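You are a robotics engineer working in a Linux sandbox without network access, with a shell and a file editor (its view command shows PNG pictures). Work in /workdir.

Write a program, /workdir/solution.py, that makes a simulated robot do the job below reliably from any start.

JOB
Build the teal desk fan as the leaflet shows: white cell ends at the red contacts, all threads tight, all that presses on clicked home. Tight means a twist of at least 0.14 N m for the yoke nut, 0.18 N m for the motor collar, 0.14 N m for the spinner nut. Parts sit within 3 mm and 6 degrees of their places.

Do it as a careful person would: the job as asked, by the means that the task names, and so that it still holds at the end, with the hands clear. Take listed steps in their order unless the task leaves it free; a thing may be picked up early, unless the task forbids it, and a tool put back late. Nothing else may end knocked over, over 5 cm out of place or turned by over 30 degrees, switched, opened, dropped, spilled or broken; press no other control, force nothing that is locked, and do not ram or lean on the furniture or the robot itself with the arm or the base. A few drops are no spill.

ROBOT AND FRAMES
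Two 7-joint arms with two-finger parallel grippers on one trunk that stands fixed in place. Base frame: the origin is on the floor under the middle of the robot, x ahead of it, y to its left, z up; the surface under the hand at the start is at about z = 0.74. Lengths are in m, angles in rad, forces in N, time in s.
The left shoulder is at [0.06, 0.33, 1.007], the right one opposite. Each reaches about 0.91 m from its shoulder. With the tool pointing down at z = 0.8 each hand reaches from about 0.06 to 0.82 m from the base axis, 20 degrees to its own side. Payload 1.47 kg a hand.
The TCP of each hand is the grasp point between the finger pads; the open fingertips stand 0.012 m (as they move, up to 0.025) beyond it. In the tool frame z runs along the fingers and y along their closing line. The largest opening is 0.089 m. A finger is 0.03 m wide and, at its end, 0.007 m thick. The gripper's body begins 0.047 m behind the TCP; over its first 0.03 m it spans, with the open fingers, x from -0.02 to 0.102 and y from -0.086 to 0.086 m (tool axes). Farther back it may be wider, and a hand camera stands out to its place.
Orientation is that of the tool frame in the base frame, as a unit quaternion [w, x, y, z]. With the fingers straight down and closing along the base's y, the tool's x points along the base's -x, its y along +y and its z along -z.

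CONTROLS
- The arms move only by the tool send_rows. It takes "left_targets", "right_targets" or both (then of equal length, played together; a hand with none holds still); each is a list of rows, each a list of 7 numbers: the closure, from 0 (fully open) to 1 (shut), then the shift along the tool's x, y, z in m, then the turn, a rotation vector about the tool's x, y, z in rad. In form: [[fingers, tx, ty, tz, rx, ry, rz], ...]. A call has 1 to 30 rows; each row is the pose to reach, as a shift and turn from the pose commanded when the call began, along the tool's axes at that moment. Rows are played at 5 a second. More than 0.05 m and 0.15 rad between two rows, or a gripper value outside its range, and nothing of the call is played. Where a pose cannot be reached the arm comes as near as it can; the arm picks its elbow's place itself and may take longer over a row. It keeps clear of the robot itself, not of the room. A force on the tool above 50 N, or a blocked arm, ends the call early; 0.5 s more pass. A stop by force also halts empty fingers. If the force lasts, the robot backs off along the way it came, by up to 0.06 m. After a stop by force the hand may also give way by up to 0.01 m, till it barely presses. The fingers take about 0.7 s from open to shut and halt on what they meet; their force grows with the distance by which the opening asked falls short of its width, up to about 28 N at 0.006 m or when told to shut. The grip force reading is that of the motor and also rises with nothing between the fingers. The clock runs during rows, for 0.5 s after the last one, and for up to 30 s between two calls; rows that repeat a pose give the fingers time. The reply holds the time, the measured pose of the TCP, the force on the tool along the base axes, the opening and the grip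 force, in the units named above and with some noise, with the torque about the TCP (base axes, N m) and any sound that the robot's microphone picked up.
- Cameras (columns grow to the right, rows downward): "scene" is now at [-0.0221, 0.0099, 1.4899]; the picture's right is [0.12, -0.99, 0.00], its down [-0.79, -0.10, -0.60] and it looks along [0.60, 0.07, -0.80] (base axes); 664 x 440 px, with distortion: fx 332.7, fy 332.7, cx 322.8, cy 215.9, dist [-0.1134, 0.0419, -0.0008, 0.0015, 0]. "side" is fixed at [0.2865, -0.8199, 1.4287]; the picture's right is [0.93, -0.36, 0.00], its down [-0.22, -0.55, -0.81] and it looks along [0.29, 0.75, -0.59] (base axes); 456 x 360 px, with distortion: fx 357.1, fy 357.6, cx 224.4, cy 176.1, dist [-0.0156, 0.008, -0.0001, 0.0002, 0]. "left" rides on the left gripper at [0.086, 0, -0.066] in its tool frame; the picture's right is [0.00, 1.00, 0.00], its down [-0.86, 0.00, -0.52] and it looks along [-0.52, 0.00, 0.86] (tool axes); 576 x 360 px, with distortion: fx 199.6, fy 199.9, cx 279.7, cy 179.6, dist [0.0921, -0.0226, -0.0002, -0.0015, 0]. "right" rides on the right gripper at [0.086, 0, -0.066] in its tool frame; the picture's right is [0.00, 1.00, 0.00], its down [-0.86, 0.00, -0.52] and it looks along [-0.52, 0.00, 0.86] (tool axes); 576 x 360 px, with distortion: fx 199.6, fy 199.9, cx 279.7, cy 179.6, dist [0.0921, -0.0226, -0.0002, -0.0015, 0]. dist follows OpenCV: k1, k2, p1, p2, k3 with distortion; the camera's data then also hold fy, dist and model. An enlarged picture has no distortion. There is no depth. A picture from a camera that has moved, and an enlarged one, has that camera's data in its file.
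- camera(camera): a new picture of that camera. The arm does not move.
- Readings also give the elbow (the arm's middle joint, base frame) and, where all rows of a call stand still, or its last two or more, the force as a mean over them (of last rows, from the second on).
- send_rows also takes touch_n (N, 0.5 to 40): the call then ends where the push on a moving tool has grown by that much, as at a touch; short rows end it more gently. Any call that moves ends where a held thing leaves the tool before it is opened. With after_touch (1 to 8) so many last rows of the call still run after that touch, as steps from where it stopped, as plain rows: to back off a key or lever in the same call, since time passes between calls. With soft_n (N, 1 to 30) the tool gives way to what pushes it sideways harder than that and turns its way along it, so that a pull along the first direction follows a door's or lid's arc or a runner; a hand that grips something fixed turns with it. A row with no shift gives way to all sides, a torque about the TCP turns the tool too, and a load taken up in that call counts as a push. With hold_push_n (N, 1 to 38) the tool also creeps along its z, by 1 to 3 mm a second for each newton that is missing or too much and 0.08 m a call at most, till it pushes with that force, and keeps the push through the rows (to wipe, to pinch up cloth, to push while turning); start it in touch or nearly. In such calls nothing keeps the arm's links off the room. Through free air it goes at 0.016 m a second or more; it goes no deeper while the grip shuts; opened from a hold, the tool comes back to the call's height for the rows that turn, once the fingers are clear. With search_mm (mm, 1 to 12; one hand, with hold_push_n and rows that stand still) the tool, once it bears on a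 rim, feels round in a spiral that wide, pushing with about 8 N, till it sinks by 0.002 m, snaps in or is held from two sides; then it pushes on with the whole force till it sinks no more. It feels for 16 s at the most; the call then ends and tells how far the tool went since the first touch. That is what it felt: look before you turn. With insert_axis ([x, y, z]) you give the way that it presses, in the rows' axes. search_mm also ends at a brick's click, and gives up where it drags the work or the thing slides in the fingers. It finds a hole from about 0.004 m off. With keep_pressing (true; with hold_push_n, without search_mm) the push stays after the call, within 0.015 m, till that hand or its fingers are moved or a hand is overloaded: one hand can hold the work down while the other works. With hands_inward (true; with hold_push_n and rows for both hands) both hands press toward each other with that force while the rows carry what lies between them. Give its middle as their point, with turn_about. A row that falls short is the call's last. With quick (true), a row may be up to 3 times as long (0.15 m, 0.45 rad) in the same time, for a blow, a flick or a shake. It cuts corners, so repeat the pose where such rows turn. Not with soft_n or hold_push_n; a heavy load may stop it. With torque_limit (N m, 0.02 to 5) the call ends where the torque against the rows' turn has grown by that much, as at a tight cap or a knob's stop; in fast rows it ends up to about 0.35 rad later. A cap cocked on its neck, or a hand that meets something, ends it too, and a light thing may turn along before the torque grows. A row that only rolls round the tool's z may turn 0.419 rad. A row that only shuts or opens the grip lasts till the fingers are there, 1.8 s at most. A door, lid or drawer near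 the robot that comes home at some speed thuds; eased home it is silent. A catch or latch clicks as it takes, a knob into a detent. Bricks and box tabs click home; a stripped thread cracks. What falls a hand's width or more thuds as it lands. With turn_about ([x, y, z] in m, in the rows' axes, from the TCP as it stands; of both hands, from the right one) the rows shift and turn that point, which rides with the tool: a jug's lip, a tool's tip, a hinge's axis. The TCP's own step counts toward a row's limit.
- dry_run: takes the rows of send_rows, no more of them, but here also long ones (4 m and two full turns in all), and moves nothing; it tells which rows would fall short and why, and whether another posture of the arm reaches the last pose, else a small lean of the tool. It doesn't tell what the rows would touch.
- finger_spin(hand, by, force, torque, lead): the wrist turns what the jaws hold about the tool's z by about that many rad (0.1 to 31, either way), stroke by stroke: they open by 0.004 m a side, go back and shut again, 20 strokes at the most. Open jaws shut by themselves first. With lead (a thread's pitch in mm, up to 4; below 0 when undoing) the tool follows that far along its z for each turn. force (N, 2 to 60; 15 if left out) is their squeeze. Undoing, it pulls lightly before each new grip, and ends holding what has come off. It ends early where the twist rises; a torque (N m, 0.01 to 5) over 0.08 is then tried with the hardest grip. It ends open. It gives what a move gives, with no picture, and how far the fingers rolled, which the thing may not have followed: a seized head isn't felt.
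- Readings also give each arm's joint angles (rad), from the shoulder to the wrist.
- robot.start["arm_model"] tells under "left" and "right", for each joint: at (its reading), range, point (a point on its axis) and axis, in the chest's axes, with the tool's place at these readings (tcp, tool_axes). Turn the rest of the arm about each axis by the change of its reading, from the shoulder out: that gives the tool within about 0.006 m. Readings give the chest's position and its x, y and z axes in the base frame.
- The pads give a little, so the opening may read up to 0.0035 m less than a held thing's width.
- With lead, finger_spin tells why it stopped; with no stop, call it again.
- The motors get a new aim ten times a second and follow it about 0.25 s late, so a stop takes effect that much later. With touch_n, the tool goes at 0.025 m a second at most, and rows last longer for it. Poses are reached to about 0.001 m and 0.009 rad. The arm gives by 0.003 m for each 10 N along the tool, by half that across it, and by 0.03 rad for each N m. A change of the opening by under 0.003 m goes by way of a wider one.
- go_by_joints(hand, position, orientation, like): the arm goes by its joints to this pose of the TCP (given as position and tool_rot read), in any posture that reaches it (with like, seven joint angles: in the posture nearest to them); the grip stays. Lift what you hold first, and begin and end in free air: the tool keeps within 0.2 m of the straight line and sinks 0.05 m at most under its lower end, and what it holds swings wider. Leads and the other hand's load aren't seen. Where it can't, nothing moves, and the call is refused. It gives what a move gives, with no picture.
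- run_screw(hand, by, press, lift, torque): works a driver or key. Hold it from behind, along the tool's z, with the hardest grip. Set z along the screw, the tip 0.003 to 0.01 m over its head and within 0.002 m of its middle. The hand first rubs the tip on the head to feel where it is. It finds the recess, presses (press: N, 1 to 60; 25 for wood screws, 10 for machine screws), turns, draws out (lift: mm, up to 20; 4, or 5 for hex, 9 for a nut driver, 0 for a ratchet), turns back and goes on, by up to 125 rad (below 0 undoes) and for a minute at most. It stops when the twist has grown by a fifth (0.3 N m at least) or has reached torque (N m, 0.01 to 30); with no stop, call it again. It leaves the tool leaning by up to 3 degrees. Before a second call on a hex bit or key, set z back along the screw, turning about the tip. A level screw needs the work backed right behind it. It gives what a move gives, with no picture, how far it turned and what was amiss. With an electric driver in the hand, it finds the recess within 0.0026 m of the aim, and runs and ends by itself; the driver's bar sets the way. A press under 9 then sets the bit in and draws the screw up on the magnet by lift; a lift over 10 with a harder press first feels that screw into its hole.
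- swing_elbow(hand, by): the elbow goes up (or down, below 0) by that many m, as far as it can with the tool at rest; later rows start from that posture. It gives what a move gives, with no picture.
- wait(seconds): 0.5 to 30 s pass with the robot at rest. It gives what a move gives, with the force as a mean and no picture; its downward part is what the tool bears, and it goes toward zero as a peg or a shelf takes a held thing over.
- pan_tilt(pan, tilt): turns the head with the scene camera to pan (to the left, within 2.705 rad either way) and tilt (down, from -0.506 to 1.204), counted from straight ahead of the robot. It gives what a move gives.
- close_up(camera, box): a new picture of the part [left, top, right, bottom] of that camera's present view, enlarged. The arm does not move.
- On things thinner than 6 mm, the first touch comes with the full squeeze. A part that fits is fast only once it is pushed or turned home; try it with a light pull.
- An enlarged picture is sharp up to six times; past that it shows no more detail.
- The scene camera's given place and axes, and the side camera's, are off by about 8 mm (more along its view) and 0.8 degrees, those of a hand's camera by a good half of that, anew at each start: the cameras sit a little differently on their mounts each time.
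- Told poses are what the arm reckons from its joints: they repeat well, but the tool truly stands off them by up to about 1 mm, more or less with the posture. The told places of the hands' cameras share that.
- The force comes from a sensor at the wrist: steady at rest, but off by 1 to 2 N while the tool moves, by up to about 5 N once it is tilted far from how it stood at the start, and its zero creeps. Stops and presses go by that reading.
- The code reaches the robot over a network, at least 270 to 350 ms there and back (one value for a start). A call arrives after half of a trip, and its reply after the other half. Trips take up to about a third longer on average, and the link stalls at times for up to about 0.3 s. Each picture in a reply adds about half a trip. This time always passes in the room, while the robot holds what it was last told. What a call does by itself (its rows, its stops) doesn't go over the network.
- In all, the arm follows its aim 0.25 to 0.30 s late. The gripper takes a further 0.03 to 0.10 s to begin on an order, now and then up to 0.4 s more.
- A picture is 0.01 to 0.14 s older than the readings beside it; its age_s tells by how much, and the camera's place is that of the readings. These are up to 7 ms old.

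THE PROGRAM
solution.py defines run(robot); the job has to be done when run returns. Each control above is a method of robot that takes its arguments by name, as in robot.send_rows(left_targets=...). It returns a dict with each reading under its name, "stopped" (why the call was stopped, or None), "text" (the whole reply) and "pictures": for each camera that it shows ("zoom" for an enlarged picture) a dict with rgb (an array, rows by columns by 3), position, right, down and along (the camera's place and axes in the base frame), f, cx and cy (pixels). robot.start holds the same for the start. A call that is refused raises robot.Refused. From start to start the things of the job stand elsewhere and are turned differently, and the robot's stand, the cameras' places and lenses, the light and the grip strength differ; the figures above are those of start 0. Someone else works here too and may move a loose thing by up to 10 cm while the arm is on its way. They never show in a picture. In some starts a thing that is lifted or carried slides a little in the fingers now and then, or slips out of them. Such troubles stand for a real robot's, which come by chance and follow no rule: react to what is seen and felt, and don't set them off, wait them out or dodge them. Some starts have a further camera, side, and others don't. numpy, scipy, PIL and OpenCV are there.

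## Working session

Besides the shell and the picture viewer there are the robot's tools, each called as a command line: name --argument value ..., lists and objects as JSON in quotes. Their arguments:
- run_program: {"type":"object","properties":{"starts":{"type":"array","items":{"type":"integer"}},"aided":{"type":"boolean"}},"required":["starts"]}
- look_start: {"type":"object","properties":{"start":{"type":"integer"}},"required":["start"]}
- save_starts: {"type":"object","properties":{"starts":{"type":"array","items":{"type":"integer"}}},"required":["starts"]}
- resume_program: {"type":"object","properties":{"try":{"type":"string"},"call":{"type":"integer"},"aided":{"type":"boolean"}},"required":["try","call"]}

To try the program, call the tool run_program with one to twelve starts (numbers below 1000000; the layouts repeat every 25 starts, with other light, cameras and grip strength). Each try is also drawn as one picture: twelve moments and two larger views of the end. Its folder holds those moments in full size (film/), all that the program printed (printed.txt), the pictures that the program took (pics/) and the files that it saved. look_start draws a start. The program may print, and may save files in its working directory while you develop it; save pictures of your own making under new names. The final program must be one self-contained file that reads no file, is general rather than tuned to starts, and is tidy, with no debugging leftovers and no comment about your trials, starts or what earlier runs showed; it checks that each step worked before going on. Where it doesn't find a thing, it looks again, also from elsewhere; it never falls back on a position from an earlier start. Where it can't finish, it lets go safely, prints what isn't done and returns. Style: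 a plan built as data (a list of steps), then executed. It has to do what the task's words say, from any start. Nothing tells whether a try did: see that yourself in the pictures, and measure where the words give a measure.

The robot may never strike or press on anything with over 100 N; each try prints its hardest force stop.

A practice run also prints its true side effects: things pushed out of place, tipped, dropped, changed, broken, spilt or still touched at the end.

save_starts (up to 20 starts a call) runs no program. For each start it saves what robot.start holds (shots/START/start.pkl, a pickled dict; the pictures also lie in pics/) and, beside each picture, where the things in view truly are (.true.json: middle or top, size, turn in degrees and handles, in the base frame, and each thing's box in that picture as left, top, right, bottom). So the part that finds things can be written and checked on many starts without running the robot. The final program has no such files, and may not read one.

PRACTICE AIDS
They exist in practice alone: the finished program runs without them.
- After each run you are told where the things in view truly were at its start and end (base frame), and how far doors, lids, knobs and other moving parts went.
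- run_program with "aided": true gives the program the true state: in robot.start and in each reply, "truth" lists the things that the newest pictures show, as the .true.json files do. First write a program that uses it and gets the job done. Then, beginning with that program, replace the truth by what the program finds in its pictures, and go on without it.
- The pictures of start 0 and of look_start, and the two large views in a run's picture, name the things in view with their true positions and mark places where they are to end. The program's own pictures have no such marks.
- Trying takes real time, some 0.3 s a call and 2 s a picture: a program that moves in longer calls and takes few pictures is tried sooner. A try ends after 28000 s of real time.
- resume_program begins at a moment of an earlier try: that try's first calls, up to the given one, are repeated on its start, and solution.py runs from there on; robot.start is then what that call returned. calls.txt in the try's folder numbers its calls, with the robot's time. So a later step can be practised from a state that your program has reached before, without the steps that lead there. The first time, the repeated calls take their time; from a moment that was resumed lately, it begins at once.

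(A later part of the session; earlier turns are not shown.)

```bash
cd /workdir; ls; wc -l src/*.py; ls dev; ls runs | tail -15
```

```text
dev
pics
runs
shots
solution.py
src
src_0148
src_0320
start0
v
   242 src/arm.py
   398 src/builder.py
   250 src/detect.py
   240 src/eyes.py
   103 src/geom.py
   148 src/grips.py
   403 src/handler.py
   130 src/parts.py
   199 src/picture.py
   189 src/shape.py
   138 src/world.py
  2440 total
base.py
build.py
cal3.pkl
calls.py
chroma.py
ck.py
d1.py
d2.py
d3.py
d4.py
hooks.py
kin.py
lay.py
layouts.pkl
leaf.py
lib.py
meas.py
mklay.py
mont.py
px.py
rect.py
rep.py
room.py
servo.py
show.py
sim.py
sim2.py
sub.py
t.py
tab.py
tcal.py
tdet.py
theld.py
tik.py
tsurvey.py
tune.py
x1.py
x2.py
x_drop.py
x_hand.py
x_reach.py
xlib.py
024_start45
024_start46
024_start47
024_start48
024_start49
025_start51
025_start53
025_start54
025_start56
025_start58
025_start59
025_start60
025_start62
025_start71
025_start72
```

```bash
cd /workdir/src; cat builder.py
```

```text
# --------------------------------------------------------------------------
# Building the fan
# --------------------------------------------------------------------------

SEATED = 3 * MM
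SQUARE = math.radians(1.0)
MISSES = np.array([(1, 0, 0), (-1, 0, 0), (0, 1, 0), (0, -1, 0), (1, 1, 0), (-1, -1, 0), (1, -1, 0), (-1, 1, 0)]) * MM


@dataclass(frozen=True)
class Thread:
    """A nut first bears start above its place and is down after about so many turns; the hand turns by stroke."""
    start: float = 0.0
    turns: float = 0.0
    stroke: float = 0.0
    torque: float = 0.0


@dataclass(frozen=True, eq=False)
class Step:
    """What is done with which part, the part that it goes on, and its place there.

    It first meets its host entry above that place. From view (back, up) the hand's camera sees both.
    It is pressed with up to force; to let go, each finger opens by spare. The camera keeps to the given sides.
    """
    title: str
    action: str
    shape: Shape = None
    host: str = None
    place: np.ndarray = None
    entry: float = 0.0
    view: tuple = (0.0, 0.03)
    force: float = 4.0
    click: bool = False
    spare: float = 4 * MM
    thread: Thread = Thread()
    sides: tuple = None


class Builder(Handler):
    def __init__(self, robot):
        super().__init__(robot)
        self.robot, self.done, self.misses = robot, set(), 0

    def carry_out(self, step):
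        """Tries a step, afresh after any trouble; tells whether it is done."""
        for _ in range(10):
            try:
                if self.done:
                    self.recover(step)
                getattr(self, step.action)(step)
            except (Trouble, self.robot.Refused) as trouble:
                print(f"{step.title}: {trouble}")
                trace("TROUBLE", trouble)
            if step in self.done:
                return True
        return False

    def recover(self, step):
        """Frees the hands and finds what is lost."""
        for arm in self.arms:
            if arm.held:
                self.set_down(arm, self.resting_place(arm))
            self.open_up(arm)
        for part in self.world.parts.values():
            needed = part.shape is step.shape
            if part.pose is None and part.searches < 1 + 2 * needed:
                self.find(part)
                part.searches += all(arm.calibrated for arm in self.arms)
            if part.pose is None and needed:
                raise Trouble(f"the {part.name} is nowhere to be seen")

    def clear_hands(self):
        """Puts down what a hand holds, and takes the hands away."""
        for arm in self.arms:
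            for _ in range(3):
                try:
                    if arm.held:
                        self.set_down(arm, self.resting_place(arm))
                    self.park(arm)
                    break
                except (Trouble, self.robot.Refused) as trouble:
                    print(f"clearing the {arm.side} hand: {trouble}")

    # Getting ready

    def survey(self, step):
        self.world.bench = flat(0.62, 0, TABLE_Z)
        for arm in self.arms:
            self.check(arm, arm.swing(arm.rest))
        self.eyes.find_bench()
        self.eyes.survey()
        self.done.add(step)

    def in_the_way(self, base, T):
        box = np.array([[BASE.corners.min(0), BASE.corners.max(0)]])
        return [part for part, gap in self.world.gaps(T, box, [base]).items() if gap + part.doubt < 0.022]

    def choose_site(self, base):
        """A place for the base that both arms reach, away from the bench's edge and with little on it."""
        def cost(T):
            edge = apply(inv(self.world.bench), T[:3, 3])[0] - BENCH.corners[:, 0].min()
            things = sum(100 if part.shape is RACK else 1 for part in self.in_the_way(base, T))
            things += sum(100 * (norm(place - T[:3, 3]) < 0.06) for place in self.world.taken)
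            return things + 25 * max(0, 0.19 - edge) + 60 * norm((T[:3, 3] - (0.41, 0, TABLE_Z)) * (1, 1.3, 1)) ** 2

        return min((flat(*place, -math.pi / 2) for place in grid((0.41, 0, TABLE_Z), 0.12, 0.015)), key=cost)

    def set_up(self, step):
        """Stands the base where both hands can work on it."""
        base = self.world.parts["base"]
        first, second = sorted(self.arms, key=lambda arm: norm(arm.shoulder - base.middle))
        if not first.calibrated:
            self.calibrate(first, base)
        if norm(base.pose[:3, 3] - self.site) > 0.02 or abs(yaw_of(base.pose) + math.pi / 2) > 0.1:
            T = self.choose_site(base)
            self.site = T[:3, 3]
            trace("site", self.site, [part.name for part in self.in_the_way(base, T)])
            if not second.calibrated and second.sign * base.middle[1] > -0.1:
                self.calibrate(second, base)
            for part in self.in_the_way(base, T):
                self.fetch(part)
            self.set_down(self.bring(step, T), T)
        for arm in self.arms:
            if not arm.calibrated:
                self.calibrate(arm, base)
        base.fitted = True
        self.done.add(step)

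    # Bringing a part

    def placings(self, arm, step, hold, width, T):
        """Costs and poses like T at which a hand can put a part so held, cheapest first."""
        found, alike = [], [part for part in self.world.loose() if part.shape is step.shape]
        for like in likenesses(step.shape, T):
            tool = like @ inv(hold)
            if step.sides and min(abs(wrap(yaw_of(inv(T) @ tool) - math.radians(side))) for side in step.sides) > 0.14:
                continue
            joints = arm.solve(tool)
            if joints is not None:
                room = self.world.room(arm, tool, min(OPEN, width + 4 * MM), alike)
                if min(distance + (thing.doubt if thing else FAR) for thing, distance in room.items()) > -0.5 * MM:
                    found.append((0.1 * joints[6] ** 2 + 0.3 * abs(yaw_of(tool)), like))
        return sorted(found, key=lambda item: item[0])

    def fitting_grasps(self, parts, step, T):
        """Grasps with an upright hand after which the part can be put at T."""
        costs = {}
        upright = [part for part in parts if not toppled(part.pose)]
        for grasp in self.reachable(upright, functools.partial(named_grasps, grips=FITTING_GRIPS[step.shape])):
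            arm, key = grasp.arm, (grasp.arm, grasp.hold.tobytes())
            if key not in costs:
                costs[key] = [cost for cost, _ in self.placings(arm, step, grasp.hold, grasp.width, T)]
            if costs[key]:
                grasp.cost += costs[key][0] + 0.5 * (norm(arm.pose[:3, 3] - arm.rest[:3, 3]) < 0.02)
                yield grasp

    def bring(self, step, T):
        """Picks up the step's part so that it can be put at T, after fetching it or standing it up if need be."""
        for _ in range(7):
            parts = [part for part in self.world.loose() if part.shape is step.shape]
            arm = self.pick(lambda: self.fitting_grasps(parts, step, T))
            if arm:
                return arm
            part = min(parts, key=lambda part: toppled(part.pose) + min(norm(part.middle - arm.shoulder) for arm in self.arms))
            if not (toppled(part.pose) and self.stand_up(part)):
                self.fetch(part)
        raise Trouble(f"the {step.title} cannot be taken up")

    # Putting a part in

    def sight_up(self, arm, step):
        """Looks at the part in the hand and at its place; gives the part's pose at that place."""
        part, host = arm.held, self.world.parts[step.host]
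        placings = self.placings(arm, step, arm.hold, arm.width, host.pose @ step.place)
        if not placings:
            raise Trouble(f"the {part.name} is not held so that it can be put in")
        like = placings[0][1]
        place = inv(host.pose) @ like
        self.travel(arm, like @ inv(arm.hold) @ pose((-step.view[0], 0, -step.entry - step.view[1])))
        self.feel(arm)
        picture = arm.photo(bounds(host.shape, host.pose, 10 * MM))
        picture.screen(part.shape, arm.pose @ arm.hold)
        sight = self.eyes.locate(host, picture)
        if sight.agreement < AGREED - 0.1:
            self.set_down(arm, self.resting_place(arm))
            self.park(arm)
            self.eyes.find_fan()
            raise Trouble(f"the {host.name} is not where it was")
        self.world.move_fan(host, sight.pose)
        return host.pose @ place

    def offers(self, step):
        """Lowers the step's part onto its place; each further time it is lifted and aimed anew."""
        arm = self.bring(step, self.world.parts[step.host].pose @ step.place)
        for offer in range(4):
            miss = MISSES[self.misses % len(MISSES)] * (offer > 1)
            self.misses += offer > 1
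            T = self.sight_up(arm, step) @ flat(yaw=step.thread.stroke / 2)
            goal = shifted(T @ inv(arm.hold), miss)
            above = raised(goal, step.entry + 0.6 * step.view[1])
            self.check(arm, arm.follow(above, raised(goal, step.entry + 4 * MM)))
            arm.tare()
            heights = [step.thread.start + k * MM for k in (5.7, 4.2, 3.2, 2.2)]
            reply = arm.follow(*(raised(goal, h) for h in heights if h < step.entry + 4 * MM), touch_n=3, step=2 * MM)
            trace("lower", (arm.pose - goal)[:3, 3] * 1000, arm.force, arm.sounds, reply["stopped"])
            self.check_hold(arm, reply)
            yield arm, T, goal
            trace("NOT HOME", (arm.pose - goal)[2, 3] * 1000, arm.sounds)
            self.check(arm, arm.follow(raised(arm.aim, (above - arm.aim)[2, 3])))
        raise Trouble(f"the {arm.held.name} does not go home")

    def press(self, arm, goal, force, click=False):
        """Presses down little by little, up to a force or a click; gives the height above the goal."""
        for _ in range(60):
            height = (arm.pose - goal)[2, 3]
            if arm.push > force or height < -SEATED or click and arm.clicked and height < SEATED:
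                break
            self.check(arm, arm.follow(raised(arm.aim, -0.7 * MM - 0.1 * MM * max(0, arm.push))))
            trace("press", (arm.aim - goal)[2, 3] * 1000, (arm.pose - goal)[:3, 3] * 1000, arm.force, arm.sounds)
        trace("height", height * 1000)
        return height

    def holds_fast(self, arm):
        """Tries with a light pull whether the part has caught."""
        here = arm.eased
        arm.follow(*[raised(here, 2.5 * MM)] * 3)
        fast = arm.push < -2.2
        trace("pull", arm.push, (arm.pose - here)[2, 3] * 1000, arm.sounds)
        arm.follow(here)
        return fast

    def finish(self, arm, step, T):
        """Lets go of the part at T and looks that it has stayed there."""
        part = arm.held
        arm.follow(arm.eased)
        part.fitted = True
        self.done.add(step)
        self.let_go(arm, T, step.spare)
        sight = self.eyes.locate(part, arm.photo(bounds(part.shape, T, 15 * MM)))
        trace("after", part.name, twist(inv(self.world.parts[step.host].pose) @ sight.pose) * 1000, arm.sounds)
        if sight.agreement > AGREED and norm((sight.pose - T)[:3, 3]) < 5 * MM:
            part.pose = sight.pose
        elif sight.agreement < AGREED - 0.25:
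            self.done.remove(step)
            part.lose()
            raise Trouble(f"the {part.name} has not stayed in its place")

    def put_in(self, step):
        """Lays a part into its place, and presses it until it clicks if it is one that does."""
        for arm, T, goal in self.offers(step):
            height = self.press(arm, goal, step.force, step.click)
            if height < SEATED and (arm.clicked or self.holds_fast(arm) if step.click else height > -SEATED):
                return self.finish(arm, step, T)

    # Threads

    def stroke(self, arm, T, angle):
        """Turns the nut in the hand about the axis of T; tells how far it went before the twist rose."""
        start = arm.aim
        on_axis = norm((T - start)[:2, 3]) < 0.1 * MM and tilt_of(start @ DOWN) < 1e-4
        turns = [angle] if on_axis else np.linspace(0, angle, int(angle / 0.13) + 2)[1:]
        reply = arm.follow(*(turned_about(T, -turn, start) for turn in turns), torque_limit=0.09)
        trace("stroke", angle, (arm.pose @ arm.hold - T)[:3, 3] * 1000, arm.force, arm.twist, arm.gap * 1000, arm.sounds, reply["stopped"])
        self.check_hold(arm, reply)
        return yaw_of(inv(start) @ arm.pose) if reply["stopped"] else angle

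    def grip_anew(self, arm, grip):
        """Opens the fingers, turns the hand back to the pose grip, and bears lightly on the nut again."""
        back = grip @ flat(yaw=yaw_of(inv(grip) @ arm.aim))
        self.check_hold(arm, arm.follow(arm.eased, arm.width + 8 * MM, back, grip, 0.0, raised(grip, -1.2 * MM)))

    def tighten(self, arm, stroke, torque):
        """Turns on slowly until the twist reaches the torque; tells whether it does so within the stroke."""
        for _ in range(int(stroke / 0.84)):
            if arm.twist > torque - 0.02:
                return True
            on = raised(arm.aim, -1.5 * MM * (arm.push < 5)) @ flat(yaw=0.84)
            reply = arm.follow(on, roll=0.035, torque_limit=torque - arm.twist)
            trace("tighten", torque, yaw_of(inv(on) @ arm.pose) + 0.84, arm.push, arm.twist, arm.gap * 1000, arm.sounds, reply["stopped"])
            if "torque" in str(reply["stopped"]):
                return True
            self.check(arm, reply)
        return False

    def run_down(self, arm, thread, T):
        """Turns a nut stroke by stroke, and gently where it is due to be down; tells whether it is tight.

        It aims well over the torque asked for, and less far over it if the fingers slip on the nut.
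        """
        grip = tool_down(*T[:2, 3], arm.pose[2, 3], heading_of(arm.aim))
        left, margin = thread.turns * 2 * math.pi - 0.5, 0.065
        while left > -(thread.turns + 1) * math.pi:
            height, angle = arm.pose[2, 3], min(left, thread.stroke) if left > 0 else thread.stroke
            turned = self.stroke(arm, T, angle)
            left -= max(turned, 0.1)
            grip = raised(grip, arm.pose[2, 3] - height)
            self.grip_anew(arm, grip)
            if turned < angle or -0.11 < left <= 0:
                if self.tighten(arm, thread.stroke, thread.torque + margin):
                    return True
                left, margin = left - thread.stroke, max(0.035, margin - 0.015)
                self.grip_anew(arm, grip)
        return False

    def screw_on(self, step):
        """Sets a nut on its thread, runs it down and tightens it."""
        for arm, T, goal in self.offers(step):
            if self.press(arm, goal, 3) < step.thread.start + SEATED:
                if self.run_down(arm, step.thread, T):
                    return self.finish(arm, step, T)
                if self.holds_fast(arm):
                    print(f"Not done: the {step.title} is on its thread but does not get tight.")
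                    return self.finish(arm, step, T)

    def yoke_askew(self, clips):
        """How far the yoke is turned on the shell, as the scene camera shows it by its clips."""
        shell, axis = self.world.parts["shell"], self.world.parts["yoke"].pose
        for arm in self.arms:
            self.park(arm)
        picture = self.eyes.scene.photo(np.vstack([bounds(part.shape, part.pose, 0.02) for part in self.world.fan()]))
        starts = (turned_about(axis, turn, shell.pose) for turn in np.arange(-0.75, 0.2, 0.15))
        seen = max((self.eyes.locate(shell, picture, T) for T in starts), key=lambda sight: sight.agreement)
        if seen.agreement < AGREED - 0.1:
            return 0.0
        self.world.move_fan(shell, turned_about(axis, yaw_of(inv(shell.pose) @ seen.pose), shell.pose))
        first, second = (self.eyes.locate(clip, picture, seen.pose @ inv(shell.pose) @ clip.pose) for clip in clips)
        x, y = (inv(seen.pose) @ (first.pose - second.pose))[:2, 3]
        return wrap(math.atan2(y, x), math.pi) if min(first.agreement, second.agreement) > AGREED - 0.1 else 0.0

    def square_up(self, step):
        """Tightening turns the yoke in its play. The fingers, shutting round a clip, bring it back."""
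        yoke, clips = self.world.parts["yoke"].pose, [part for part in self.world.fan() if part.shape is CLIP]
        for _ in range(3):
            askew = self.yoke_askew(clips)
            trace("askew", math.degrees(askew))
            if abs(askew) < SQUARE:
                break
            grasps = self.reachable(clips, functools.partial(named_grasps, grips=FITTING_GRIPS[CLIP]))
            outer = [grasp for grasp in grasps if norm((grasp.tool - yoke)[:2, 3]) > norm((grasp.part.pose - yoke)[:2, 3])]
            grasp = min(outer, key=lambda grasp: grasp.cost)
            arm, clip, gap = grasp.arm, grasp.part, grasp.width + 18 * MM
            self.travel(arm, grasp.lookout)
            sight = self.eyes.locate(clip, arm.photo(bounds(CLIP, clip.pose, 0.02)))
            if sight.agreement < AGREED:
                raise Trouble(f"the {clip.name} is not where it was")
            square = turned_about(yoke, -askew, sight.pose)
            tool, clip.pose = square @ inv(clip.pose) @ grasp.tool, square
            self.check(arm, arm.follow(gap, backed(tool, grasp.depth + 8 * MM)))
            if not arm.follow(tool, touch_n=5)["stopped"]:
                arm.follow(grasp.width - 3 * MM, tool, tool)
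                trace("squared", arm.gap * 1000, arm.force, arm.sounds)
            self.check(arm, arm.follow(gap, backed(tool, grasp.depth + 0.025)))
        self.done.add(step)


# --------------------------------------------------------------------------
# The plan, in the leaflet's order
# --------------------------------------------------------------------------

PLAN = [
    Step("survey of the bench", "survey"),
    Step("base", "set_up", BASE),
    *(Step("weight", "put_in", WEIGHT, "base", flat_mm(51.8 * k, 14, 4), 8 * MM, spare=1.7 * MM) for k in BOTH),
    *(Step("cell", "put_in", CELL, "base", flat_mm(0, y, 7.6), 14 * MM, force=22, click=True, spare=1.7 * MM)
      for y in CELL_ROWS),
    Step("dial board", "put_in", BOARD, "base", flat_mm(0, -42, 8), 6 * MM, force=14, click=True),
    Step("shell", "put_in", SHELL, "base", flat_mm(0, 0, 7), 37 * MM, (0.09, 0.03), force=14, click=True),
    *(Step("knob", "put_in", KNOB, "shell", flat_mm(22 * k, -42, 28), 13 * MM, force=6, click=True) for k in BOTH),
    Step("yoke", "put_in", YOKE, "shell", flat_mm(0, 14, 27.3), 24 * MM),
    Step("yoke nut", "screw_on", NUT, "shell", flat_mm(0, 14, 32.9), 18 * MM, sides=(90, 270),
         thread=Thread(start=8 * MM, turns=6, stroke=1.7, torque=0.14)),
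    Step("drum", "put_in", DRUM, "yoke", flat_mm(0, 0, 65.8), 47 * MM, (0.05, 0.02)),
    *(Step("clip", "put_in", CLIP, "yoke", flat_mm(76 * k, 0, 105.5), 9 * MM, force=10, click=True) for k in BOTH),
    Step("motor", "put_in", MOTOR, "drum", flat_mm(0, 0, 3.5), 18 * MM, (0.0, 0.04)),
    Step("motor collar", "screw_on", COLLAR, "motor", flat_mm(0, 0, 9.8), 46 * MM, (0.02, 0.02),
         thread=Thread(start=6.5 * MM, turns=3, stroke=2.8, torque=0.18)),
    Step("impeller", "put_in", IMPELLER, "motor", flat_mm(0, 0, 27.5), 29 * MM, (0.06, 0.03)),
    Step("spinner nut", "screw_on", SPINNER, "motor", flat_mm(0, 0, 46.5), 10 * MM,
         thread=Thread(start=5.5 * MM, turns=6, stroke=2.8, torque=0.14)),
    Step("yoke square on the shell", "square_up"),
    Step("grille", "put_in", GRILLE, "drum", flat_mm(0, 0, 47.5), 18 * MM, (0.07, 0.03), force=14, click=True),
    Step("cap", "put_in", CAP, "grille", flat_mm(0, 0, 26.2), 7 * MM, force=10, click=True),
]


def run(robot):
    builder = Builder(robot)
    try:
        for step in PLAN:
            if not builder.carry_out(step):
                break
    finally:
        builder.clear_hands()
        missing = [step.title for step in PLAN if step not in builder.done]
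        print("Not done: " + ", ".join(missing) + "." if missing else "All steps are done.")
```

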